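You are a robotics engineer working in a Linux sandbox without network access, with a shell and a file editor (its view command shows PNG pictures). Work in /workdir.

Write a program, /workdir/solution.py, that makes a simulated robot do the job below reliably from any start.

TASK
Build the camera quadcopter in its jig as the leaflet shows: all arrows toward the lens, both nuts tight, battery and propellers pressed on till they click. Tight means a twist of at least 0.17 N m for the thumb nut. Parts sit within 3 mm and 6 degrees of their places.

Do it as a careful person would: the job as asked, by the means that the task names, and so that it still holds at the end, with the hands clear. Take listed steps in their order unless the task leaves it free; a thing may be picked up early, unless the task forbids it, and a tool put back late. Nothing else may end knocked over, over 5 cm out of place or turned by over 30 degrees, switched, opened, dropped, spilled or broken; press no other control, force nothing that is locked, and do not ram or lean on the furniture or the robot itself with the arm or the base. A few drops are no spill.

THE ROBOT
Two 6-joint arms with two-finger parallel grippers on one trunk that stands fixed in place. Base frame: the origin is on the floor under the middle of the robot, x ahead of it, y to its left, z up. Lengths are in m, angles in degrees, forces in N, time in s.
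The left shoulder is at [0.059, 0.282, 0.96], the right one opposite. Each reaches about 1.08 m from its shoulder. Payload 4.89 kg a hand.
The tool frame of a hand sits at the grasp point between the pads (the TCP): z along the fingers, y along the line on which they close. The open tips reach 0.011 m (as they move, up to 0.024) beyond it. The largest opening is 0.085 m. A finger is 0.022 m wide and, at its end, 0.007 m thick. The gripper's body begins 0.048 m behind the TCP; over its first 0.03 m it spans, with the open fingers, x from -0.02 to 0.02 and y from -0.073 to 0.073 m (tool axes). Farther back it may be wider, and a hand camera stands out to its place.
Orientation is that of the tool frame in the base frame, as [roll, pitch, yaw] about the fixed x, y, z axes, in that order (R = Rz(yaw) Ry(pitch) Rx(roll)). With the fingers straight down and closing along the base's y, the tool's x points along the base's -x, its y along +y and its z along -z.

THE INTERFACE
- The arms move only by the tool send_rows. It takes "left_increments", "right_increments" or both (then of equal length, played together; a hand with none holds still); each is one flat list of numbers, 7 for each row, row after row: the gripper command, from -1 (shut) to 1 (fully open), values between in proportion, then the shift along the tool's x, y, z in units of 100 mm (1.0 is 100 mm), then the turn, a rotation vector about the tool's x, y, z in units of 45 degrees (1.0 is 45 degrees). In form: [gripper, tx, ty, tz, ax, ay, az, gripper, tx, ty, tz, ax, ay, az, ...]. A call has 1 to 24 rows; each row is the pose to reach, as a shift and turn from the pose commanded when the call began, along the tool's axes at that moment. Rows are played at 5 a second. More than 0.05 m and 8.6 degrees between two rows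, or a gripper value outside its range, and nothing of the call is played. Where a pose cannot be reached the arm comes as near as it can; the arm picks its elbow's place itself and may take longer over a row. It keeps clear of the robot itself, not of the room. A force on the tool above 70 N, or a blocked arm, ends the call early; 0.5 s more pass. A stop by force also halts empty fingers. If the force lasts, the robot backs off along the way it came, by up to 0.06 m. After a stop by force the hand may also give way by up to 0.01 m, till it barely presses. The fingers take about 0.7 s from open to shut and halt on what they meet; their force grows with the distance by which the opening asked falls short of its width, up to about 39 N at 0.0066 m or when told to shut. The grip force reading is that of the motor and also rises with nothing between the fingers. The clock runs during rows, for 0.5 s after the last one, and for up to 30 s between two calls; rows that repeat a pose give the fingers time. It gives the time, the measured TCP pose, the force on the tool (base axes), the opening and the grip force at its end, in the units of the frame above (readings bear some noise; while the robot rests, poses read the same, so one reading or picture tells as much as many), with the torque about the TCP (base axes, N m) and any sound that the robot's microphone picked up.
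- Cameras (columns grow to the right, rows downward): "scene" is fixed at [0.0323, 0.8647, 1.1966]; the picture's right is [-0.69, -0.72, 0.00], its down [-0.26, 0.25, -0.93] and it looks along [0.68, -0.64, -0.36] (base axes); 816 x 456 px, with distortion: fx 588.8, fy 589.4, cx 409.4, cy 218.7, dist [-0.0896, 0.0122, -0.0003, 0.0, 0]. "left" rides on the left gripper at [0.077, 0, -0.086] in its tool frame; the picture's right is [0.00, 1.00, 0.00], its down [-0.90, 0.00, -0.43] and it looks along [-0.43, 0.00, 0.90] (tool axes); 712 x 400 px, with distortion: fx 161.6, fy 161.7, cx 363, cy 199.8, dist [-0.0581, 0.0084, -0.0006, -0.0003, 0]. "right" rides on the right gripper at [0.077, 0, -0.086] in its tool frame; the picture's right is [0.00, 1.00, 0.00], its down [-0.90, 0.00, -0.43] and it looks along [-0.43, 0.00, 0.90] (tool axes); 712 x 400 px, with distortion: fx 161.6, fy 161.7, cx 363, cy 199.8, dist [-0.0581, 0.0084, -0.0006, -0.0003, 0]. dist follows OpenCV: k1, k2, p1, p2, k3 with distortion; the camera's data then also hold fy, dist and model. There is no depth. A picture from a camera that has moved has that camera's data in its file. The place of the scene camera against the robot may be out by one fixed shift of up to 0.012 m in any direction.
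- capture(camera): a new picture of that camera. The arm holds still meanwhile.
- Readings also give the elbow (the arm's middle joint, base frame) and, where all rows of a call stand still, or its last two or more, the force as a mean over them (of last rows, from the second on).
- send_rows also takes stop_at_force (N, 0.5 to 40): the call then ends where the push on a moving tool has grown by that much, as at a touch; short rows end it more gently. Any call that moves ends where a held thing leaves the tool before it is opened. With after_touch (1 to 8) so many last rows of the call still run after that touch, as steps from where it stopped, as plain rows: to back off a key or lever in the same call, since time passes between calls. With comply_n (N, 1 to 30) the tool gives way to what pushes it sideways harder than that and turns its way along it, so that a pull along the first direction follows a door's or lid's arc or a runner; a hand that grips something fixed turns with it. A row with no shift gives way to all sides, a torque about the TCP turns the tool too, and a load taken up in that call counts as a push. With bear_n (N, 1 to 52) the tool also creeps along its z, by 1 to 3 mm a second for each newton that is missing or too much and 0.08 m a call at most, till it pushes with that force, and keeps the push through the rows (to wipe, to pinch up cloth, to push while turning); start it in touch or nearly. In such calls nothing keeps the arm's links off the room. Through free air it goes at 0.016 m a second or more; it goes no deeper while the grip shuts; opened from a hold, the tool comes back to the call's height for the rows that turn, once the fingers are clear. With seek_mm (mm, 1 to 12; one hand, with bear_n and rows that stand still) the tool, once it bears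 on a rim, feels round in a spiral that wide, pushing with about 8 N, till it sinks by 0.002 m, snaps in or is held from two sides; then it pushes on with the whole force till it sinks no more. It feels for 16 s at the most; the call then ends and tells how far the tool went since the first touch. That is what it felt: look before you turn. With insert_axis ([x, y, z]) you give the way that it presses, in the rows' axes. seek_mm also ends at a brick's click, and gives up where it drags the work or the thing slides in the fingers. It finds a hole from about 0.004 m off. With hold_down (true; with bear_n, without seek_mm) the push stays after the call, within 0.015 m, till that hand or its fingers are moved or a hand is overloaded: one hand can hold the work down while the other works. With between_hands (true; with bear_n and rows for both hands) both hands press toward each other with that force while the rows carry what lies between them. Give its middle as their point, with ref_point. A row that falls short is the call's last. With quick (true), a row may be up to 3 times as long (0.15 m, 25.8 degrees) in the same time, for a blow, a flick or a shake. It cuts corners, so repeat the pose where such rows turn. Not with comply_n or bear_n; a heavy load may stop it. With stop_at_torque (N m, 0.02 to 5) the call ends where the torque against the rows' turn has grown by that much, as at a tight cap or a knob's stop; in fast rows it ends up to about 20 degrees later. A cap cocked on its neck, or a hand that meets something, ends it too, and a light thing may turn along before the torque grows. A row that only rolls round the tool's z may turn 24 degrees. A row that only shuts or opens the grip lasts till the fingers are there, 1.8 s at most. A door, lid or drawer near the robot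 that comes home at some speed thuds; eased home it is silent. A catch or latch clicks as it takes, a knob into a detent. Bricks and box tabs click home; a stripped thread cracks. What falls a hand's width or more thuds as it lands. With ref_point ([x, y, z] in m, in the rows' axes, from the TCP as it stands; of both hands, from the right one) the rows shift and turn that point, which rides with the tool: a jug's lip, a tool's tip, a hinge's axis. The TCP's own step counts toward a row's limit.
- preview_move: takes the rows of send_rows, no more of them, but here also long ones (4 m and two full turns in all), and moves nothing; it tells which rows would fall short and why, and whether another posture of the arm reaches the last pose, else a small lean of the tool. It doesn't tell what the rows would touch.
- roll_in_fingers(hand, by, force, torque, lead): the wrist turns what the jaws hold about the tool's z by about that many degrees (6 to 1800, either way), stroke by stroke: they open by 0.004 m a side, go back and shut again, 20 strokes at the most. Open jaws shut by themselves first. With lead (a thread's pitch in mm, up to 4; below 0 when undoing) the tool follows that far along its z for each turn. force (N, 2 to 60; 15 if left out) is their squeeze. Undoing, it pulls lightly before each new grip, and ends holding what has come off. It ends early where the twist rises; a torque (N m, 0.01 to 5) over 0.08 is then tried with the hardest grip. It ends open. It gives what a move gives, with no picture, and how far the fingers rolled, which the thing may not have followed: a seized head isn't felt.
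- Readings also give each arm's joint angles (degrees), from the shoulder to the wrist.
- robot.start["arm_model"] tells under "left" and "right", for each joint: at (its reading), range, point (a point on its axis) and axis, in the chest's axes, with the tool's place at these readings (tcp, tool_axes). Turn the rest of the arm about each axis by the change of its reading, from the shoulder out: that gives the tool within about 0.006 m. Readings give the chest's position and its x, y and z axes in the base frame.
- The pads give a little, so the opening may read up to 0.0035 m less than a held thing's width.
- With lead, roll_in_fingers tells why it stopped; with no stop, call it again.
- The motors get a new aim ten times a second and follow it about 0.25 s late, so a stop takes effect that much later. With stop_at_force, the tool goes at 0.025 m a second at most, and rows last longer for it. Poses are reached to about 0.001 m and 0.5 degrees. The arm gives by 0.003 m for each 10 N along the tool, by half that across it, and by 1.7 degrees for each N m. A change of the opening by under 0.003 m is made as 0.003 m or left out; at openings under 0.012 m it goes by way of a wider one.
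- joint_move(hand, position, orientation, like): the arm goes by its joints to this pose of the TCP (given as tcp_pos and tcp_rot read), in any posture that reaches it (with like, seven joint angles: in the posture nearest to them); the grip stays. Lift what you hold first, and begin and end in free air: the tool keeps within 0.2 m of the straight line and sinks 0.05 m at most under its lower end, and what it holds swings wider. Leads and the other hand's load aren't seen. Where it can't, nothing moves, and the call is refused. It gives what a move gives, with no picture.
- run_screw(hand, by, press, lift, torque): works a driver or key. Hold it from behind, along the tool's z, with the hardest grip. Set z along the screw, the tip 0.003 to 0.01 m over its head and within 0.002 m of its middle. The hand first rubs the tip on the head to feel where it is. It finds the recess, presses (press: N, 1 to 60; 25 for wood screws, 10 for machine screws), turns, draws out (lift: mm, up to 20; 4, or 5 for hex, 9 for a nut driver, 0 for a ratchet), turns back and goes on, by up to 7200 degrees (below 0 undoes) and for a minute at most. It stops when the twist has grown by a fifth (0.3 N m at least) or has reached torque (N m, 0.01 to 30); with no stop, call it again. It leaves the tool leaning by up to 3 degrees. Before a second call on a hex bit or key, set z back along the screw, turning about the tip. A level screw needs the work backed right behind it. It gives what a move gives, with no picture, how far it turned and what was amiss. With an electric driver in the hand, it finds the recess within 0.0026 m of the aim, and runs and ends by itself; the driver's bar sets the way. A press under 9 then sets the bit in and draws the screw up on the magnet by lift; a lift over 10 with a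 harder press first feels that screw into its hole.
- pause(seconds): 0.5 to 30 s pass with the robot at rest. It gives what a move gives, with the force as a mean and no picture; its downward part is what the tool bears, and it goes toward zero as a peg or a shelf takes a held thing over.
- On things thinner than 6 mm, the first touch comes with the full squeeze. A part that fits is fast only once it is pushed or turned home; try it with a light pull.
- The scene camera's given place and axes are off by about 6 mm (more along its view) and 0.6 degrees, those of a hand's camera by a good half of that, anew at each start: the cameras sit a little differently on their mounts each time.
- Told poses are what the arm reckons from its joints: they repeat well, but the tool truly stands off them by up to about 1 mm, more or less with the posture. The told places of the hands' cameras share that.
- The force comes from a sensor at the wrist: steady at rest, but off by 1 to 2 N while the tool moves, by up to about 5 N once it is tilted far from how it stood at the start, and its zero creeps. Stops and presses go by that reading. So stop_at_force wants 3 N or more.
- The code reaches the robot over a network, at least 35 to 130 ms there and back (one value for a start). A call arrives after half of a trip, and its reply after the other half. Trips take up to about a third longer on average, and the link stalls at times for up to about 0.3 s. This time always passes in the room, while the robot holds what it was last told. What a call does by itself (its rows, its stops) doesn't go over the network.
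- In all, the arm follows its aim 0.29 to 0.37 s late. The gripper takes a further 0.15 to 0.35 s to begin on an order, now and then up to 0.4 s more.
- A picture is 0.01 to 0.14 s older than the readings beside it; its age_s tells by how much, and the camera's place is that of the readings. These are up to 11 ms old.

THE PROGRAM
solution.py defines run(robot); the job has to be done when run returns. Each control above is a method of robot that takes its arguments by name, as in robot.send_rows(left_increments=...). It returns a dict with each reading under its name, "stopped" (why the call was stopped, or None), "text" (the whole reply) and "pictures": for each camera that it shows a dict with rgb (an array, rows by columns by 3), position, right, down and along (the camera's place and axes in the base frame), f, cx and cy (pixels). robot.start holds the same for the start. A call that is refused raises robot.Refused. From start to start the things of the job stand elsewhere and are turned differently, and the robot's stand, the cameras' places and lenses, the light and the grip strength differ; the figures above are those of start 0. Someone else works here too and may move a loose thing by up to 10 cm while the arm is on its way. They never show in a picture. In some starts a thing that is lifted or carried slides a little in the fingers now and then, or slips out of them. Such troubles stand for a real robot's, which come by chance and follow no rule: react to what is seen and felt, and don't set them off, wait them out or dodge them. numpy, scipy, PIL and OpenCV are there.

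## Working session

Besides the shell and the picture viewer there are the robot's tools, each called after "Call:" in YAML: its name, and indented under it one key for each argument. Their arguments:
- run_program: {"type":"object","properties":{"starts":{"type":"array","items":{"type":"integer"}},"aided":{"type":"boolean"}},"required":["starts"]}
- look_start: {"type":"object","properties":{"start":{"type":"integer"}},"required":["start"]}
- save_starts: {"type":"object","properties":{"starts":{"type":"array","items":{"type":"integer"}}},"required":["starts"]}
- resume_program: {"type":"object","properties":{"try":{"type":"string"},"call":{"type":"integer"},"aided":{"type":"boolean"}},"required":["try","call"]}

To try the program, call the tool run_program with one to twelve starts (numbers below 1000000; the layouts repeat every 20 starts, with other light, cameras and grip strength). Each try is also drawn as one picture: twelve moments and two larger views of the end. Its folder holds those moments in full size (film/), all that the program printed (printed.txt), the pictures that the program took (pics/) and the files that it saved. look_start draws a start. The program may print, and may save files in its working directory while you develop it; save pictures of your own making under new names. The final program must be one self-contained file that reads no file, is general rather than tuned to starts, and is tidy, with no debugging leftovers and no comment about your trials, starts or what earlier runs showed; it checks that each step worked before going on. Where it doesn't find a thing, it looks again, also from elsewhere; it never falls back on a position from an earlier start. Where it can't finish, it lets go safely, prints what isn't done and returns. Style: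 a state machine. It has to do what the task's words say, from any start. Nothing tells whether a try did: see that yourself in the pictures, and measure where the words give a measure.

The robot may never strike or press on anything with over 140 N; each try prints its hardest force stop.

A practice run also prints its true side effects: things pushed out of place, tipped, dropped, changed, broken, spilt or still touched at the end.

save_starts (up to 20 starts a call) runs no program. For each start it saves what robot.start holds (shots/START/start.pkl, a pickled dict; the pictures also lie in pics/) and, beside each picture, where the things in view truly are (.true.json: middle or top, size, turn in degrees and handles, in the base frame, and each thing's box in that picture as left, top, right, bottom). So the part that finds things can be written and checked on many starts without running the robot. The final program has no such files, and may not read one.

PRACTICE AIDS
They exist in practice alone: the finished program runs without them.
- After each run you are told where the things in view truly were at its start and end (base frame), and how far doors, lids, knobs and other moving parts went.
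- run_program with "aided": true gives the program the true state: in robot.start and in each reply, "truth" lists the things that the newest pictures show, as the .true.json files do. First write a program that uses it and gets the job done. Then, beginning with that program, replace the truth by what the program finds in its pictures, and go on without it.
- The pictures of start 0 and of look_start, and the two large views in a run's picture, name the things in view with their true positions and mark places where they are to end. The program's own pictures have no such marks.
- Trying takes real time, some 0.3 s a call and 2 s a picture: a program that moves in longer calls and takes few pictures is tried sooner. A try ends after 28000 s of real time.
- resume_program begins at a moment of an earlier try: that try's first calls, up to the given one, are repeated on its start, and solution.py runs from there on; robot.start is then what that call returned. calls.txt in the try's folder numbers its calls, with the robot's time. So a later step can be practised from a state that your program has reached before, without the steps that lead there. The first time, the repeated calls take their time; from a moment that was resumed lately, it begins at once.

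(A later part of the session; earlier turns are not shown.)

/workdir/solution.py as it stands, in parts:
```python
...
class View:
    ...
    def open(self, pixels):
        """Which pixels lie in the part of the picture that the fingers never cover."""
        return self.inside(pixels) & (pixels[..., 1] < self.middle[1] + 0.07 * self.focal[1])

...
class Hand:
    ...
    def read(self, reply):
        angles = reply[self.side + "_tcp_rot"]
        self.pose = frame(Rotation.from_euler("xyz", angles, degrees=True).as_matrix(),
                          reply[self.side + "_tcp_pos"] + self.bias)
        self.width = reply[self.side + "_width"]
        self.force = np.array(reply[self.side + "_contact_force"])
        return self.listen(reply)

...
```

```bash
cd /workdir; cat dev/src/k_job.py
```

```text
from j_look import *  # DEV


# ---------------------------------------------------------------- the job

class Job:
    """The state machine: each state does one thing, checks it, and returns the next state."""

    TWIST = 0.26     # N m on the nuts
    PATIENCE = 10    # setbacks borne without a part being fitted
    EFFORT = 45      # moves planned without a part being fitted

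    def __init__(self, robot):
        self.robot = robot
        self.world = World([Hand(robot, side) for side in ("left", "right")])
        self.planner = Planner(self.world)
        self.lookout = Lookout(self.world, self.planner)
        self.steps = self.planner.steps  # DEV
        self.move = self.seat = self.seen = None
        self.surveyed = self.audited = self.mounted = self.fast = False
        self.progress = self.setbacks = self.efforts = self.searches = self.unfound = self.aims = self.fastenings = self.put_downs = 0

    def run(self, state):
        """Go from state to state. Whatever goes wrong in one, a refused call or an unreadable picture too, is a setback."""
        while state:
            TAG[:] = [state.__name__, self.move and self.move.part.kind.name]  # DEV
            note(f"== {state.__name__} t={max(h.reply['time'] for h in self.world.hands):.0f} call={CALLS[0]} cpu={time.process_time():.0f}")  # DEV
            try:
                state = state()
            except Exception as trouble:
                if not isinstance(trouble, Setback): note(traceback.format_exc())  # DEV
                print(f"Setback in {state.__name__}: {trouble}")
                note(f"SETBACK {trouble}")  # DEV
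                self.setbacks += 1
                state = self.recover if self.setbacks < self.PATIENCE else self.finish

    def survey(self):
        """Find the jig, learn the cameras' mounts, and find all that lies on the table."""
        world, views = self.world, []
        if not self.lookout.find_jig():
            raise Setback("the jig is not in sight")
        for hand in sorted(world.hands, key=lambda hand: np.linalg.norm(hand.base - world.jig.pose[:3, 3])):
            views += self.lookout.calibrate(hand, not views)
        self.lookout.map_table(views)
        self.surveyed = True
        self.lookout.scan_table(views, undisturbed=True)
        note("found", [(t.kind.name[:3], round(t.quality, 2)) for t in world.loose])  # DEV
        return self.choose

    def choose(self):
        """Plan the next move for the earliest stage of the leaflet that is still open."""
        checkpoint(self)  # DEV
        self.efforts += 1
        if not self.planner.due() or self.efforts > self.EFFORT:
            return self.finish
        if any(part.doubtful for part in self.world.loose):
            return self.examine
        if sum(map(self.lookout.missing, PARTS)) > self.unfound:
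            return self.search
        self.move = move = self.planner.next_move()
        if not move:
            return self.search
        note("choose", move.part.kind.name, "fit" if move.step else "relay", move.hand.side, move.cost, move.taking.grip.pitch, move.part.centre, move.leaving.tool[:3, 3], "tilts", np.array([tilt(move.part.pose), tilt(move.leaving.pose), 180 - tilt(move.taking.tool), 180 - tilt(move.leaving.tool)]).round())  # DEV
        if move.taking is move.leaving:
            self.seat, move.hand.clicks = move.leaving.pose, 0
            self.mount()
            return self.verify
        if move.step and move.step.covers and not self.audited:
            return self.audit
        return self.take if (move.part, move.hand) in self.planner.seen else self.inspect

    def audit(self):
        """Before a plate goes over them, see that the parts which lie open on their seats have not been knocked off."""
        hand = self.move.hand
        for step in self.move.step.covers:
            part = step.part
            views = self.lookout.close_views(hand, part, facing(part.centre - hand.base), 2)
            if len(views) < 2:
                continue
            seat, pose, match = self.lookout.measure_fit(step, views, part, part.pose)
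            if match < max(FAINT, 0.55 * part.quality) or not step.holds(pose, seat):
                step.part, part.doubtful = None, True
                self.world.seated.remove(part)
                self.world.loose.append(part)
                raise Setback(f"the {part.kind.name} is no longer on its seat")
        self.audited = True
        return self.choose

    def examine(self):
        """Make sure of a part that has fallen or toppled, or that showed badly from afar."""
        self.planner.seen.clear()
        self.lookout.examine(next(part for part in self.world.loose if part.doubtful))
        return self.choose

    def search(self):
        """With a part lost or no move in sight, go over the whole table again, from other places than before."""
        self.searches += 1
        if self.searches > 4:
            return self.finish
        self.lookout.look_everywhere((0.06, -0.05, 0.02, -0.02)[self.searches - 1])
        self.planner.seen, self.unfound = set(), sum(map(self.lookout.missing, PARTS))
        note("found", [(t.kind.name[:3], round(t.quality, 2)) for t in self.world.loose])  # DEV
        return self.choose

    def inspect(self):
        """See from near by that the part is still there, and just how it lies."""
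        hand, part = self.move.hand, self.move.part
        hand.opening = self.move.taking.opening
        if self.lookout.inspect(hand, part, upright(self.move.taking.tool)):
            self.planner.seen.add((part, hand))
        return self.choose

    def take(self):
        """Grip the part and lift it clear."""
        hand, part, taking = self.move.hand, self.move.part, self.move.taking
        self.planner.seen, self.planner.misfit, self.audited, self.aims, self.put_downs = set(), None, False, 0, 0
        hand.opening, way = taking.opening, taking.tool[:3, 2]
        self.world.travel(hand, shifted(taking.tool, -0.026 * way), settle=2)
        hand.feel(taking.tool, way, 4 * MM, 4)
        note("down", mmdeg(difference(hand.pose, taking.tool)), hand.force)  # DEV
        if hand.short_of(taking.tool, way) > 2.5 * MM:
            raise Setback(f"the fingers met something on their way to the {part.kind.name}")
        hand.set_opening(0)
        note("shut", hand.width / MM, taking.grip.width / MM, hand.force, hand.reply[hand.side + "_gripper_force"])  # DEV
        if abs(hand.width - taking.grip.width) > 2.5 * MM:
            raise Setback(f"the fingers did not close on the {part.kind.name} as they should")
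        aside = difference(inverse(hand.pose) @ taking.tool, np.eye(4)) * [1, 0, 1, 0, 1, 0]
        hand.load, hand.held_width = part, hand.width
        hand.hold, hand.clicks = nudged(np.eye(4), aside) @ inverse(taking.grip.tool), 0
        self.lookout.learn_hold(hand, tilt(part.pose) < 1)
        gripped, rise = hand.pose, max(0.022, self.world.headroom(part, part.pose) + 6 * MM)
        if hand.feel(shifted(gripped, rise * Z), Z, 5 * MM, 6):
            hand.feel(gripped, -Z, 2 * MM, 6)
            self.let_go(taking.opening)
            raise Setback(f"the {part.kind.name} did not come up freely")
        return self.aim if self.move.step else self.set_down

    def let_go(self, opening):
        hand = self.move.hand
        hand.load = None
        if hand.opening < opening:
            hand.set_opening(opening)
        hand.back_off(0.03)

    def set_down(self):
        """Stand the held part on the free place chosen for it."""
        hand, part, leaving = self.move.hand, self.move.part, self.move.leaving
        self.world.travel(hand, shifted(leaving.pose @ inverse(hand.hold), 0.022 * Z), settle=2)
        self.lookout.watch_hold(hand, [hand.look().balance(self.world.jig.pose)])
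        goal = leaving.pose @ inverse(hand.hold)
        hand.feel(shifted(goal, -4 * MM * Z), -Z, 2 * MM, 3.5)
        note("set", mmdeg(difference(hand.pose, goal)), hand.force)  # DEV
        part.doubtful = max(tilt(part.pose), 10 * tilt(leaving.pose)) > ASKEW
        rotation = leaving.pose[:3, :3]
        rotation = align(rotation @ part.model.settled(-rotation[2]), -Z) @ rotation
        part.pose = shifted(lying(part.model, rotation), np.r_[apply(leaving.pose, part.model.centre)[:2], self.world.table])
        self.let_go(leaving.opening)
        return self.choose

    def aim(self):
        """Carry the part to its seat, and measure the two against each other."""
        hand, part, step = self.move.hand, self.move.part, self.move.step
        self.aims += 1
        views = self.lookout.views_beside(hand, shifted(self.move.leaving.pose @ inverse(hand.hold), (step.entry + 6 * MM) * Z))
        self.lookout.watch_hold(hand, views)
        self.seat = self.lookout.measure_seat(step, views, part, lambda view: view.tool @ hand.hold) @ self.move.leaving.pose
        return self.insert

    def insert(self):
        """Lower the part over its guides, feeling for them where it is stopped short."""
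        hand, part, step = self.move.hand, self.move.part, self.move.step
        goal = self.seat @ inverse(hand.hold)
        above = shifted(goal, (step.entry + 5 * MM) * Z)
        self.world.go(hand, above)
        line, sought = goal, np.inf
        while True:
            hand.feel(shifted(line, -step.sink * Z), -Z, 1.5 * MM, 4)
            if step.rest < hand.short_of(goal, -Z) < step.rest + 5.5 * MM:
                note("first", mmdeg(difference(hand.pose, goal)), hand.force)  # DEV
                hand.feel(shifted(line, -step.sink * Z), -Z, 0.7 * MM, 7)
            short = hand.short_of(goal, -Z)
            note("felt", mmdeg(difference(hand.pose, goal)), hand.force)  # DEV
            if short < step.rest:
                self.mount()
                return self.release if self.fast else self.screw if part.kind is NUT else self.push
            if short > min(sought - 2 * MM, step.entry + 2.5 * MM):
                break
            hand.seek(3)
            note("sought", mmdeg(difference(hand.pose, goal)), hand.force)  # DEV
            line, sought = shifted(hand.pose, -hand.short_of(goal, -Z) * Z), short
        hand.feel(shifted(hand.pose, hand.short_of(above, Z) * Z), Z, 5 * MM, 15)
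        if self.aims > 1:
            raise Setback(f"the {part.kind.name} does not go onto its seat")
        return self.aim

    def mount(self):
        """From now on the part is on its seat, and is never lifted again: it might take the rest along."""
        part = self.move.part
        part.pose, self.move.hand.load, self.mounted = self.seat, None, True
        self.fast, self.fastenings = part.kind is not NUT and part.kind not in PRESSES, 0

    def push(self):
        """Push the part down its seat while it is still in the fingers, for it to click home."""
        hand = self.move.hand
        if not hand.clicks:
            hand.bear(26)
            note("pushed", mmdeg(difference(hand.pose, self.seat @ inverse(hand.hold))), hand.clicks)  # DEV
        return self.release

    def screw(self):
        """Run the nut down its stud till it bears the twist, and try that once more."""
        hand = self.move.hand
        spot = np.r_[hand.pose[:2, 3], self.seat[2, 3] + 8.3 * MM + tip_reach(24 * MM)]
        for _ in range(10):
            reply = hand.read(self.robot.roll_in_fingers(hand=hand.side, by=420, lead=1, torque=self.TWIST))
            note("rolled", (hand.pose[:3, 3] - spot) / MM, hand.width / MM, hand.force, tilt(hand.pose))  # DEV
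            hand.opening, why = max(hand.width, 30 * MM), str(reply["stopped"])
            self.fast = "torque" in why and reply.get("fingers rolled", 0) < 45
            if self.fast or "nothing" in why:
                break
            if np.linalg.norm(hand.pose[:3, 3] - spot) > 0.8 * MM:
                hand.move(frame(hand.pose[:3, :3], spot))
        return self.release

    def release(self):
        """Let go of the part on its seat."""
        self.let_go(max(self.move.leaving.opening, self.move.hand.width + 3 * MM * (self.move.part.kind is NUT)))
        return self.verify

    def verify(self):
        """See that the part is on its seat, and fast if it has to be. If it isn't there, it counts as loose again."""
        hand, part, step = self.move.hand, self.move.part, self.move.step
        views = self.lookout.close_views(hand, part, upright(hand.pose), 2)
        if not views:
            raise Setback(f"the {hand.side} camera can't get near the {part.kind.name}")
        self.seat, pose, part.quality = self.lookout.measure_fit(step, views, part, self.move.leaving.pose)
        self.seen = pose
        if part.kind in PRESSES and hand.clicks or part.kind is NUT and self.fast:
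            return self.record
        if part.quality < FAINT:
            self.mounted = False
            self.world.loose.remove(part)
            self.lookout.look_round(hand, part.centre)
            raise Setback(f"the {part.kind.name} is not to be seen on its seat")
        if step.holds(pose, self.seat):
            self.fastenings += 1
            if self.fast:
                return self.record
            if self.fastenings < 3:
                return self.regrip if part.kind is NUT else self.press
            if part.kind is NUT and pose[2, 3] < self.seat[2, 3] + 4 * MM:
                print("A thumb nut is on its thread, but does not take up the twist.")
                return self.finish
            self.planner.misfit = part
        part.pose, self.mounted = pose, False
        raise Setback(f"the {part.kind.name} has not gone home on its seat")

    def regrip(self):
        """Bring the open fingers down round the nut on its stud."""
        hand, leaving = self.move.hand, self.move.leaving
        hand.opening, goal = 32 * MM, self.seat @ leaving.grip.tool
        self.world.go(hand, shifted(goal, 0.025 * Z), settle=2)
        if hand.feel(goal, -Z, 3 * MM, 4) and hand.short_of(goal, -Z) > 3 * MM:
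            raise Setback("the fingers met something on their way to the thumb nut")
        return self.screw

    def press(self):
        """Press the part home with the fingertips, till it clicks."""
        hand, part, planner = self.move.hand, self.move.part, self.planner
        poses = [(self.seat @ frame(turn(Z, yaw)), 0) for yaw in part.kind.spins]
        accesses = planner.reachable(PRESSES[part.kind], poses, 0.02, [hand])
        for access in accesses:
            access.cost += access.grip.cost + angle_between(access.tool[:3, 0], hand.pose[:3, 0]) / 90
        pressing = min(accesses, key=lambda access: access.cost, default=None)
        if not pressing:
            raise Setback(f"the {part.kind.name} can't be pressed from here")
        hand.opening = pressing.grip.width
        self.world.go(hand, shifted(pressing.tool, 0.016 * Z), settle=2)
        hand.feel(shifted(pressing.tool, -3 * MM * Z), -Z, 1.5 * MM, 4)
        if part.kind is BATTERY and tilt(self.seen) > 1.5:
            # One end lies on an end stop: draw it off.
            downhill = self.seat[:3, 0] * np.sign(self.seat[:3, 0] @ self.seen[:3, 2])
            hand.nudge(1.5 * MM * downhill - MM * Z)
        for force in (26, 38):
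            if not hand.clicks:
                hand.bear(force)
                note("pressed", force, mmdeg(difference(hand.pose, pressing.tool)), hand.force, hand.clicks, hand.width / MM)  # DEV
        hand.move(shifted(pressing.tool, 0.02 * Z))
        return self.record if hand.clicks else self.verify

    def record(self):
        """Count the step as done."""
        part, step = self.move.part, self.move.step
        part.pose, step.part, self.mounted = self.move.leaving.pose, part, False
        self.world.loose.remove(part)
        self.world.seated.append(part)
        if len(self.world.seated) > self.progress:
            self.progress, self.setbacks, self.efforts, self.searches = len(self.world.seated), 0, 0, 0
        return self.choose

    def recover(self):
        """After a setback: put down what is held, or get the fingers clear and see what has become of the part."""
        self.planner.seen.clear()
        if not self.surveyed:
            return self.survey
        if not self.move:
            return self.choose
        hand, part, world = self.move.hand, self.move.part, self.world
        hand.read(self.robot.pause(seconds=1))
        if hand.load and hand.gripping() and self.put_downs < 2:
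            self.put_downs += 1
            self.move = self.planner.putting_down(self.move) or self.move
            if not self.move.step:
                return self.set_down
        lost, hand.load = hand.load, None
        if hand.opening == 0:
            hand.set_opening(max(hand.width + 5 * MM, self.move.taking.opening))
        if hand.pose[2, 3] < world.table + 0.12:
            hand.back_off(0.03)
        if lost:
            world.loose.remove(part)
            self.lookout.look_round(hand, hand.pose[:3, 3])
        return self.verify if self.mounted else self.choose

    def finish(self):
        """Put down what is still held, take the hands away, and say what is left undone."""
        world = self.world
        for hand in world.hands if world.jig else ():
            try:
                if hand.load and self.recover() == self.set_down:
                    self.set_down()
                world.park(hand)
            except Exception as trouble:
                print(f"The {hand.side} hand stays where it is: {trouble}")
        undone = [step.kind.name for step in self.planner.steps if not step.part]
        print("Not fitted: " + ", ".join(undone) if undone else "The quadcopter is built.")


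def run(robot):
    job = Job(robot)
    job.run(job.survey)
```

```bash
cd /workdir; cat > dev/lint.py <<'EOF'
"""undefined / unused names in solution.py"""
import ast,builtins,symtable,re,collections
src=open('/workdir/solution.py').read()
top=symtable.symtable(src,'s','exec')
defined={s.get_name() for s in top.get_symbols() if s.is_assigned() or s.is_imported() or s.is_namespace()}
used=set()
def walk(t):
    for s in t.get_symbols():
        if s.is_referenced() and (s.is_global() or t is top):
            used.add(s.get_name())
            if s.get_name() not in defined and not hasattr(builtins,s.get_name()): print('UNDEFINED',s.get_name(),t.get_name())
        if t is not top and t.get_type().value=='function' and s.is_local() and not s.is_referenced() and s.get_name()!='_' and s.get_name()!='self':
            inner=any(s.get_name() in [x.get_name() for x in c.get_symbols() if x.is_free()] for c in t.get_children())
            if not inner: print('unused local',s.get_name(),'in',t.get_name())
    for c in t.get_children(): walk(c)
walk(top)
print('unused globals',sorted(defined-used))
tree=ast.parse(src)
load=collections.Counter(n.attr for n in ast.walk(tree) if isinstance(n,ast.Attribute) and isinstance(n.ctx,ast.Load))
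store={n.attr for n in ast.walk(tree) if isinstance(n,ast.Attribute) and isinstance(n.ctx,ast.Store)}
meth={f.name for c in ast.walk(tree) if isinstance(c,ast.ClassDef) for f in c.body if isinstance(f,ast.FunctionDef)}
print('attrs never read',sorted(a for a in store|meth if not load[a] and not a.startswith('__')))
print('long lines',sum(len(l)>140 for l in src.split('\n')), max(map(len,src.split('\n'))))
EOF
python dev/lint.py; free -m; cat /tmp/fuzz.txt | cut -c1-100
```

```text
unused local levels in edges
unused local sweep in oblong
unused local eye in edges
unused local points in gap
unused local sections in hand_shape
unused local side in hand_shape
unused local outline in hand_shape
unused local hand in propeller_model
unused local side in propeller_model
unused local colour in rails
unused local edges in rails
unused local .0 in genexpr
unused local .0 in genexpr
unused local .0 in genexpr
unused local .0 in genexpr
unused local .0 in genexpr
unused local screens in fit
unused local stride in fit
unused local .0 in genexpr
unused local .0 in genexpr
unused local .0 in genexpr
unused local pose in peaks
unused local .0 in genexpr
unused local .0 in genexpr
unused local total in stencil
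unused local .0 in genexpr
unused local .0 in genexpr
unused local .0 in genexpr
unused local .0 in genexpr
unused local thing in neighbours
unused local core in overlap
unused local propped in refine
unused local .0 in genexpr
unused local .0 in genexpr
unused local views in search
unused local .0 in genexpr
unused local .0 in genexpr
unused local .0 in genexpr
unused local explained in __init__
unused local .0 in genexpr
unused local box in __init__
unused local cells in __init__
unused local .0 in genexpr
unused local .0 in genexpr
unused local .0 in genexpr
unused local .0 in genexpr
unused local grip in send
unused local distance in back_off
unused local .0 in genexpr
unused local but in things
unused local .0 in genexpr
unused local .0 in genexpr
unused local .0 in genexpr
unused local width in grips
unused local yaws in grips
unused local cost in grips
unused local pitches in grips
unused local aside in grips
unused local top in presses
unused local .0 in genexpr
unused local strain in reachable
unused local part in in_the_way
unused local pose in in_the_way
unused local bodies in in_the_way
unused local pose in takings
unused local seat in seatings
unused local .0 in genexpr
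unused local .0 in genexpr
unused local outline in shut_in
unused local .0 in genexpr
unused local .0 in genexpr
unused local .0 in genexpr
unused local .0 in genexpr
unused local .0 in genexpr
unused local .0 in genexpr
unused local pose in lambda
unused local .0 in genexpr
unused local kind in seats
unused local views in remeasure
unused local tip in watch_hold
unused local .0 in genexpr
unused local side in views_beside
unused local .0 in genexpr
unused local outlines in measure_seat
unused local screens in measure_fit
unused local view in lambda
unused local .0 in genexpr
unused local .0 in genexpr
unused globals ['run']
attrs never read ['beyond']
long lines 3 156
               total        used        free      shared  buff/cache   available
Mem:            3984         581        2787          13         871        3403
Swap:              0           0           0
100 ok 109s/36  [gre] [cla] !mot93 [motT93>0] !fli180 [fliT180>90] !fli90 [fliT90>0] [spa] !spa90 [s
101 ok 3s/0  !bat0 !gre0
102 ok 8s/4  !mot0 !ora94 !mot0 [oraT94>0]
103 ok 10s/4  !mot0 !spa90 !spa0 !spa90 [spaT90>0] !spa0 [spaT90>0] !gre94 [greT94>0]
104 ok 6s/1  [ora] !mot0 !fli0 [bat] !bat0 !gre0
105 ok 24s/6  [spa] !mot93J !mot93 [motT93>0] !mot93J [motT93>0] !spe0 !top88J [topT88>0] !thu0 [thu
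```

```bash
cd /workdir; pkill -f t_fuzz; grep -n "beyond" solution.py; awk 'length>140{print FILENAME": "FNR": "$0}' solution.py; cp solution.py dev/final_1145.py
```

```text
316:    """How far the fingertips stand beyond the TCP at this opening."""
680:        self.colour, self.beyond = colour[1][keep], colour[2][keep]
solution.py: 1110:         merits = (2 * colours / max(colours.max(), 0.15 * self.kind.model.radius ** 2) + 0.7 * edges / max(edges.max(), 1) - 0.07 * np.minimum(gaps / MM, 5)
solution.py: 1147:     stiffness = np.diag(0.1 / np.r_[0.01, 0.01, height_spread, np.radians([0.1, 0.1, 5]), np.array([2.2, 2.2, 3.5]) * MM, np.radians([0.22] * 3)] ** 2)
solution.py: 1994:             for spot in [*plan.clues(kind, [thing for thing in world.things() if thing.kind not in TRAYS], world.rim), world.jig.pose[:3, 3]]:
```

Call:
run_program:
  starts: [173,174,175,176,177,178,179,180]

```text
start 173: the program ran to its end; ended at 1311 s after 586 calls; force stops 0; side effects: none; picture: runs/025_start173/film.png
truly, at the start (base frame, m): motor arm middle [0.574, 0.159, 0.762], turned -51.0 degrees; motor arm middle [0.606, 0.012, 0.762], turned 96.0 degrees; motor arm middle [0.586, 0.247, 0.762], turned -2.0 degrees; motor arm middle [0.597, 0.329, 0.762], turned 6.0 degrees; clamp plate middle [0.789, -0.215, 0.763], turned 123.0 degrees; speed controller middle [0.892, -0.446, 0.744], turned 1.0 degrees; flight controller middle [0.724, -0.494, 0.744], turned 17.0 degrees; flight camera middle [0.614, -0.184, 0.751], turned -21.0 degrees; spacer sleeve middle [0.815, -0.45, 0.753], turned -4.0 degrees; spacer sleeve middle [0.643, -0.482, 0.753], turned 129.0 degrees; top deck middle [0.811, -0.34, 0.758], turned -71.0 degrees; green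 propeller middle [0.853, 0.032, 0.746], turned 68.0 degrees; orange propeller middle [0.774, 0.366, 0.746], turned -173.0 degrees; green propeller middle [0.592, 0.431, 0.746], turned 42.0 degrees; orange propeller middle [0.837, 0.195, 0.754], turned 139.0 degrees; thumb nut middle [0.668, -0.424, 0.747], turned -76.0 degrees
truly, at the end (base frame, m): motor arm middle [0.779, -0.002, 0.78], turned 44.0 degrees; motor arm middle [0.681, -0.001, 0.78], turned 135.0 degrees; motor arm middle [0.779, -0.099, 0.78], turned -44.0 degrees; motor arm middle [0.68, -0.099, 0.78], turned -136.0 degrees; clamp plate middle [0.718, -0.05, 0.78], turned -91.0 degrees; speed controller middle [0.729, -0.05, 0.776], turned -91.0 degrees; flight controller middle [0.73, -0.05, 0.785], turned -91.0 degrees; flight camera middle [0.659, -0.049, 0.783], turned -91.0 degrees; top deck middle [0.721, -0.05, 0.803], turned -90.0 degrees; green propeller middle [0.808, -0.127, 0.794], turned -42.0 degrees; orange propeller middle [0.651, -0.127, 0.794], turned -137.0 degrees; green propeller middle [0.653, 0.027, 0.794], turned -43.0 degrees; orange propeller middle [0.808, 0.026, 0.794], turned -138.0 degrees; thumb nut middle [0.686, -0.05, 0.808], turned -114.0 degrees; thumb nut middle [0.774, -0.05, 0.807], turned -154.0 degrees; yellow battery middle [0.73, -0.05, 0.811], turned -90.0 degrees
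Setback in aim: the motor arm slipped out of the fingers
The quadcopter is built.

start 174: the program ran to its end; ended at 1291 s after 553 calls; force stops 0; side effects: none; picture: runs/025_start174/film.png
truly, at the start (base frame, m): motor arm middle [0.686, 0.114, 0.762], turned 15.0 degrees; motor arm middle [0.642, 0.227, 0.762], turned -178.0 degrees; motor arm middle [0.92, 0.479, 0.762], turned -117.0 degrees; motor arm middle [0.633, 0.338, 0.762], turned -30.0 degrees; clamp plate middle [0.822, -0.126, 0.762], turned 73.0 degrees; speed controller middle [0.636, -0.395, 0.744], turned -121.0 degrees; flight controller middle [0.786, -0.376, 0.744], turned -144.0 degrees; flight camera middle [0.641, 0.044, 0.751], turned 82.0 degrees; spacer sleeve middle [0.623, -0.135, 0.753], turned 117.0 degrees; spacer sleeve middle [0.596, -0.082, 0.753], turned 112.0 degrees; top deck middle [0.851, -0.274, 0.758], turned -88.0 degrees; green propeller middle [0.846, 0.128, 0.746], turned 16.0 degrees; orange propeller middle [0.575, 0.137, 0.746], turned -117.0 degrees; green propeller middle [0.758, 0.3, 0.746], turned 107.0 degrees; orange propeller middle [0.986, 0.32, 0.746], turned -161.0 degrees; thumb nut middle [0.695, -0.353, 0.747], turned 70.0 degrees
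truly, at the end (base frame, m): motor arm middle [0.732, 0.05, 0.78], turned 134.0 degrees; motor arm middle [0.731, -0.048, 0.78], turned -135.0 degrees; motor arm middle [0.829, 0.049, 0.78], turned 44.0 degrees; motor arm middle [0.829, -0.048, 0.78], turned -44.0 degrees; clamp plate middle [0.768, 0.001, 0.78], turned -90.0 degrees; speed controller middle [0.78, 0.001, 0.776], turned -90.0 degrees; flight controller middle [0.78, 0.001, 0.785], turned -91.0 degrees; flight camera middle [0.71, 0.001, 0.783], turned -90.0 degrees; top deck middle [0.771, 0.001, 0.803], turned -90.0 degrees; green propeller middle [0.703, 0.079, 0.794], turned -43.0 degrees; orange propeller middle [0.703, -0.077, 0.794], turned -136.0 degrees; green propeller middle [0.858, -0.077, 0.794], turned 137.0 degrees; orange propeller middle [0.858, 0.077, 0.794], turned -136.0 degrees; thumb nut middle [0.824, 0.0, 0.807], turned -78.0 degrees; thumb nut middle [0.736, 0.0, 0.808], turned -88.0 degrees; yellow battery middle [0.78, 0.001, 0.811], turned -90.0 degrees
The quadcopter is built.

start 175: the program ran to its end; ended at 1400 s after 689 calls; force stops 0; side effects: none; picture: runs/025_start175/film.png
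truly, at the start (base frame, m): motor arm middle [0.499, 0.227, 0.762], turned 20.0 degrees; motor arm middle [0.695, 0.491, 0.762], turned 16.0 degrees; motor arm middle [0.541, 0.301, 0.762], turned -9.0 degrees; motor arm middle [0.51, 0.418, 0.762], turned -25.0 degrees; clamp plate middle [0.714, -0.31, 0.76], turned -100.0 degrees; speed controller middle [0.743, -0.295, 0.744], turned -94.0 degrees; flight controller middle [0.529, -0.353, 0.744], turned -17.0 degrees; flight camera middle [0.585, -0.07, 0.751], turned -148.0 degrees; spacer sleeve middle [0.586, -0.409, 0.753], turned 95.0 degrees; spacer sleeve middle [0.759, -0.408, 0.753], turned 29.0 degrees; top deck middle [0.704, -0.201, 0.758], turned -98.0 degrees; green propeller middle [0.701, 0.183, 0.754], turned 134.0 degrees; orange propeller middle [0.847, 0.38, 0.746], turned 106.0 degrees; green propeller middle [0.693, 0.355, 0.755], turned -26.0 degrees; orange propeller middle [0.568, 0.166, 0.747], turned 7.0 degrees; thumb nut middle [0.648, -0.026, 0.753], turned -130.0 degrees
truly, at the end (base frame, m): motor arm middle [0.679, 0.099, 0.78], turned 46.0 degrees; motor arm middle [0.581, 0.001, 0.78], turned -136.0 degrees; motor arm middle [0.68, 0.002, 0.78], turned -45.0 degrees; motor arm middle [0.581, 0.099, 0.78], turned 136.0 degrees; clamp plate middle [0.619, 0.051, 0.78], turned -90.0 degrees; speed controller middle [0.631, 0.051, 0.776], turned -90.0 degrees; flight controller middle [0.631, 0.051, 0.785], turned -90.0 degrees; flight camera middle [0.56, 0.05, 0.783], turned -90.0 degrees; top deck middle [0.622, 0.051, 0.803], turned -90.0 degrees; green propeller middle [0.551, 0.126, 0.794], turned 138.0 degrees; orange propeller middle [0.707, 0.129, 0.794],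 turned -136.0 degrees; green propeller middle [0.708, -0.027, 0.794], turned -43.0 degrees; orange propeller middle [0.552, -0.027, 0.794], turned 42.0 degrees; thumb nut middle [0.586, 0.05, 0.807], turned 89.0 degrees; thumb nut middle [0.674, 0.05, 0.808], turned -23.0 degrees; yellow battery middle [0.63, 0.051, 0.812], turned -90.0 degrees
Setback in aim: the flight controller slipped out of the fingers
Setback in aim: the flight controller slipped out of the fingers
The quadcopter is built.

start 176: the program ran to its end; ended at 1465 s after 681 calls; force stops 0; side effects: none; picture: runs/025_start176/film.png
truly, at the start (base frame, m): motor arm middle [0.588, 0.084, 0.762], turned 76.0 degrees; motor arm middle [0.917, 0.247, 0.762], turned -179.0 degrees; motor arm middle [0.648, 0.364, 0.762], turned -90.0 degrees; motor arm middle [0.571, 0.296, 0.762], turned 74.0 degrees; clamp plate middle [0.845, -0.03, 0.757], turned -172.0 degrees; speed controller middle [0.839, -0.474, 0.744], turned -104.0 degrees; flight controller middle [0.721, -0.409, 0.744], turned 46.0 degrees; flight camera middle [0.59, -0.35, 0.751], turned -8.0 degrees; spacer sleeve middle [0.561, -0.081, 0.753], turned 138.0 degrees; spacer sleeve middle [0.926, -0.386, 0.753], turned 138.0 degrees; top deck middle [0.763, -0.282, 0.758], turned -114.0 degrees; green propeller middle [0.744, 0.088, 0.752], turned -137.0 degrees; orange propeller middle [0.721, 0.264, 0.754], turned -125.0 degrees; green propeller middle [0.904, 0.363, 0.746], turned -162.0 degrees; orange propeller middle [0.697, -0.106, 0.752], turned 112.0 degrees; thumb nut middle [0.585, -0.479, 0.747], turned 152.0 degrees
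truly, at the end (base frame, m): motor arm middle [0.779, 0.049, 0.78], turned 45.0 degrees; motor arm middle [0.68, -0.049, 0.78], turned -135.0 degrees; motor arm middle [0.681, 0.049, 0.78], turned 134.0 degrees; motor arm middle [0.78, -0.047, 0.78], turned -42.0 degrees; clamp plate middle [0.718, 0.001, 0.78], turned -90.0 degrees; speed controller middle [0.73, 0.001, 0.776], turned -90.0 degrees; flight controller middle [0.73, 0.001, 0.785], turned -90.0 degrees; flight camera middle [0.659, 0.001, 0.783], turned -90.0 degrees; top deck middle [0.721, 0.0, 0.803], turned -90.0 degrees; green propeller middle [0.81, -0.075, 0.794], turned -41.0 degrees; orange propeller middle [0.807, 0.078, 0.794], turned -138.0 degrees; green propeller middle [0.653, 0.078, 0.794], turned 137.0 degrees; orange propeller middle [0.652, -0.078, 0.794], turned -136.0 degrees; thumb nut middle [0.686, 0.0, 0.807], turned 113.0 degrees; yellow battery middle [0.73, 0.0, 0.812], turned -90.0 degrees
Setback in take: the battery slipped out of the fingers
The quadcopter is built.

start 177: the program ran to its end; ended at 1315 s after 598 calls; force stops 0; side effects: none; picture: runs/025_start177/film.png
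truly, at the start (base frame, m): motor arm middle [0.471, 0.116, 0.762], turned 1.0 degrees; motor arm middle [0.828, 0.483, 0.762], turned 162.0 degrees; motor arm middle [0.497, 0.416, 0.762], turned 89.0 degrees; motor arm middle [0.477, 0.565, 0.762], turned -25.0 degrees; clamp plate middle [0.753, 0.039, 0.756], turned 14.0 degrees; speed controller middle [0.522, -0.364, 0.744], turned -16.0 degrees; flight controller middle [0.624, -0.228, 0.744], turned 23.0 degrees; flight camera middle [0.614, -0.346, 0.751], turned 93.0 degrees; spacer sleeve middle [0.799, -0.157, 0.753], turned -174.0 degrees; spacer sleeve middle [0.775, -0.083, 0.753], turned -5.0 degrees; top deck middle [0.666, -0.152, 0.758], turned -93.0 degrees; green propeller middle [0.661, 0.422, 0.754], turned 153.0 degrees; orange propeller middle [0.768, 0.36, 0.746], turned -87.0 degrees; green propeller middle [0.552, 0.254, 0.746], turned 46.0 degrees; orange propeller middle [0.68, 0.209, 0.748], turned 37.0 degrees; thumb nut middle [0.664, -0.366, 0.747], turned -57.0 degrees
truly, at the end (base frame, m): motor arm middle [0.679, 0.052, 0.78], turned -44.0 degrees; motor arm middle [0.58, 0.051, 0.78], turned -135.0 degrees; motor arm middle [0.58, 0.149, 0.78], turned 135.0 degrees; motor arm middle [0.678, 0.149, 0.78], turned 44.0 degrees; clamp plate middle [0.618, 0.101, 0.78], turned -90.0 degrees; speed controller middle [0.63, 0.101, 0.776], turned -90.0 degrees; flight controller middle [0.63, 0.101, 0.785], turned -90.0 degrees; flight camera middle [0.559, 0.101, 0.783], turned -90.0 degrees; top deck middle [0.621, 0.101, 0.803], turned -90.0 degrees; green propeller middle [0.552, 0.178, 0.794], turned 137.0 degrees; orange propeller middle [0.707, 0.177, 0.794], turned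 -138.0 degrees; orange propeller middle [0.552, 0.022, 0.794], turned -137.0 degrees; thumb nut middle [0.586, 0.1, 0.808], turned -90.0 degrees; yellow battery middle [0.629, 0.101, 0.811], turned 90.0 degrees; wing middle [0.696, -0.832, 0.772], turned 2.0 degrees
The quadcopter is built.

start 178: the program ran to its end; ended at 1258 s after 547 calls; force stops 0; side effects: none; picture: runs/025_start178/film.png
truly, at the start (base frame, m): motor arm middle [0.787, 0.301, 0.762], turned -83.0 degrees; motor arm middle [1.061, 0.349, 0.762], turned -68.0 degrees; motor arm middle [0.68, 0.239, 0.762], turned 70.0 degrees; motor arm middle [0.734, 0.4, 0.762], turned -3.0 degrees; clamp plate middle [0.908, -0.402, 0.757], turned 92.0 degrees; speed controller middle [0.999, -0.378, 0.744], turned -17.0 degrees; flight controller middle [0.785, -0.357, 0.744], turned -65.0 degrees; flight camera middle [0.713, -0.06, 0.751], turned 67.0 degrees; spacer sleeve middle [0.641, -0.002, 0.753], turned -2.0 degrees; spacer sleeve middle [0.729, -0.31, 0.753], turned 175.0 degrees; top deck middle [0.867, -0.219, 0.758], turned -105.0 degrees; green propeller middle [0.763, 0.459, 0.746], turned -177.0 degrees; orange propeller middle [0.938, 0.539, 0.746], turned -33.0 degrees; green propeller middle [0.977, 0.094, 0.746], turned 120.0 degrees; orange propeller middle [0.979, 0.259, 0.746], turned 108.0 degrees; thumb nut middle [0.659, 0.146, 0.747], turned 94.0 degrees
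truly, at the end (base frame, m): motor arm middle [0.878, 0.099, 0.78], turned 45.0 degrees; motor arm middle [0.781, 0.099, 0.78], turned 134.0 degrees; motor arm middle [0.88, 0.002, 0.78], turned -43.0 degrees; motor arm middle [0.781, 0.0, 0.78], turned -135.0 degrees; clamp plate middle [0.818, 0.05, 0.78], turned -90.0 degrees; speed controller middle [0.83, 0.051, 0.776], turned -89.0 degrees; flight controller middle [0.83, 0.051, 0.785], turned -89.0 degrees; flight camera middle [0.759, 0.05, 0.783], turned -90.0 degrees; spacer sleeve middle [0.874, 0.051, 0.785], turned -7.0 degrees; top deck middle [0.821, 0.051, 0.803], turned -90.0 degrees; green propeller middle [0.909, -0.025, 0.794], turned 138.0 degrees; orange propeller middle [0.753, -0.028, 0.794], turned 43.0 degrees; green propeller middle [0.753, 0.128, 0.794], turned 136.0 degrees; orange propeller middle [0.907, 0.128, 0.794], turned -137.0 degrees; thumb nut middle [0.874, 0.05, 0.808], turned 22.0 degrees; thumb nut middle [0.786, 0.05, 0.807], turned -11.0 degrees
The quadcopter is built.

start 179: the program ran to its end; ended at 1345 s after 614 calls; force stops 0; side effects: none; picture: runs/025_start179/film.png
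truly, at the start (base frame, m): motor arm middle [0.67, 0.212, 0.762], turned -106.0 degrees; motor arm middle [0.741, 0.329, 0.762], turned 1.0 degrees; motor arm middle [0.705, 0.395, 0.762], turned 15.0 degrees; motor arm middle [0.728, 0.502, 0.762], turned -108.0 degrees; clamp plate middle [0.859, -0.331, 0.752], turned 124.0 degrees; speed controller middle [0.676, -0.305, 0.744], turned -37.0 degrees; flight controller middle [0.706, 0.01, 0.744], turned 82.0 degrees; flight camera middle [0.658, 0.065, 0.751], turned -93.0 degrees; spacer sleeve middle [0.804, 0.001, 0.759], turned 139.0 degrees; spacer sleeve middle [0.636, -0.043, 0.753], turned -177.0 degrees; top deck middle [0.907, -0.177, 0.758], turned -66.0 degrees; green propeller middle [0.952, 0.269, 0.746], turned 101.0 degrees; orange propeller middle [0.879, 0.57, 0.746], turned -51.0 degrees; green propeller middle [0.853, 0.434, 0.754], turned 86.0 degrees; orange propeller middle [0.833, 0.209, 0.748], turned 41.0 degrees; thumb nut middle [0.632, -0.146, 0.747], turned 79.0 degrees
truly, at the end (base frame, m): motor arm middle [0.78, 0.052, 0.78], turned -136.0 degrees; motor arm middle [0.879, 0.051, 0.78], turned -44.0 degrees; motor arm middle [0.879, 0.149, 0.78], turned 44.0 degrees; motor arm middle [0.782, 0.149, 0.78], turned 134.0 degrees; clamp plate middle [0.818, 0.1, 0.78], turned -90.0 degrees; speed controller middle [0.83, 0.1, 0.776], turned -90.0 degrees; flight controller middle [0.83, 0.1, 0.785], turned -90.0 degrees; flight camera middle [0.759, 0.1, 0.783], turned -90.0 degrees; top deck middle [0.821, 0.1, 0.803], turned -91.0 degrees; green propeller middle [0.753, 0.178, 0.794], turned 136.0 degrees; orange propeller middle [0.751, 0.024, 0.794], turned 44.0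 degrees; green propeller middle [0.908, 0.023, 0.794], turned -42.0 degrees; orange propeller middle [0.908, 0.177, 0.794], turned 43.0 degrees; thumb nut middle [0.786, 0.1, 0.808], turned 27.0 degrees; thumb nut middle [0.874, 0.1, 0.807], turned 27.0 degrees; yellow battery middle [0.83, 0.1, 0.812], turned -90.0 degrees
Setback in aim: the green propeller slipped out of the fingers
The quadcopter is built.

start 180: the program ran to its end; ended at 1358 s after 627 calls; force stops 0; side effects: none; picture: runs/025_start180/film.png
truly, at the start (base frame, m): motor arm middle [0.564, 0.206, 0.762], turned -89.0 degrees; motor arm middle [0.672, 0.632, 0.762], turned -78.0 degrees; motor arm middle [0.699, 0.506, 0.762], turned 14.0 degrees; motor arm middle [1.008, 0.491, 0.762], turned -77.0 degrees; clamp plate middle [0.726, -0.008, 0.757], turned -165.0 degrees; speed controller middle [0.817, -0.247, 0.744], turned -168.0 degrees; flight controller middle [0.724, -0.244, 0.744], turned -64.0 degrees; flight camera middle [0.638, 0.113, 0.751], turned 145.0 degrees; spacer sleeve middle [0.7, -0.238, 0.762], turned -23.0 degrees; spacer sleeve middle [0.94, -0.287, 0.753], turned -16.0 degrees; top deck middle [0.843, -0.102, 0.758], turned -78.0 degrees; green propeller middle [0.697, 0.338, 0.746], turned 8.0 degrees; orange propeller middle [0.625, 0.228, 0.746], turned -104.0 degrees; green propeller middle [0.799, 0.241, 0.752], turned -143.0 degrees; orange propeller middle [0.639, 0.378, 0.746], turned 2.0 degrees; thumb nut middle [0.614, 0.017, 0.747], turned -61.0 degrees
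truly, at the end (base frame, m): motor arm middle [0.73, 0.102, 0.78], turned -137.0 degrees; motor arm middle [0.828, 0.199, 0.78], turned 45.0 degrees; motor arm middle [0.83, 0.102, 0.78], turned -43.0 degrees; motor arm middle [0.73, 0.198, 0.78], turned 136.0 degrees; clamp plate middle [0.768, 0.15, 0.78], turned -90.0 degrees; speed controller middle [0.78, 0.15, 0.776], turned -89.0 degrees; flight controller middle [0.78, 0.15, 0.785], turned -89.0 degrees; flight camera middle [0.709, 0.149, 0.783], turned -90.0 degrees; spacer sleeve middle [0.824, 0.15, 0.785], turned -9.0 degrees; spacer sleeve middle [0.736, 0.15, 0.785], turned 106.0 degrees; top deck middle [0.771, 0.15, 0.803], turned -90.0 degrees; green propeller middle [0.701, 0.227, 0.794], turned -43.0 degrees; orange propeller middle [0.701, 0.074, 0.794], turned -139.0 degrees; green propeller middle [0.859, 0.074, 0.794], turned 139.0 degrees; orange propeller middle [0.857, 0.228, 0.794], turned 44.0 degrees; thumb nut middle [0.824, 0.15, 0.808], turned -140.0 degrees
Setback in set_down: the clamp plate slipped out of the fingers
The quadcopter is built.
```

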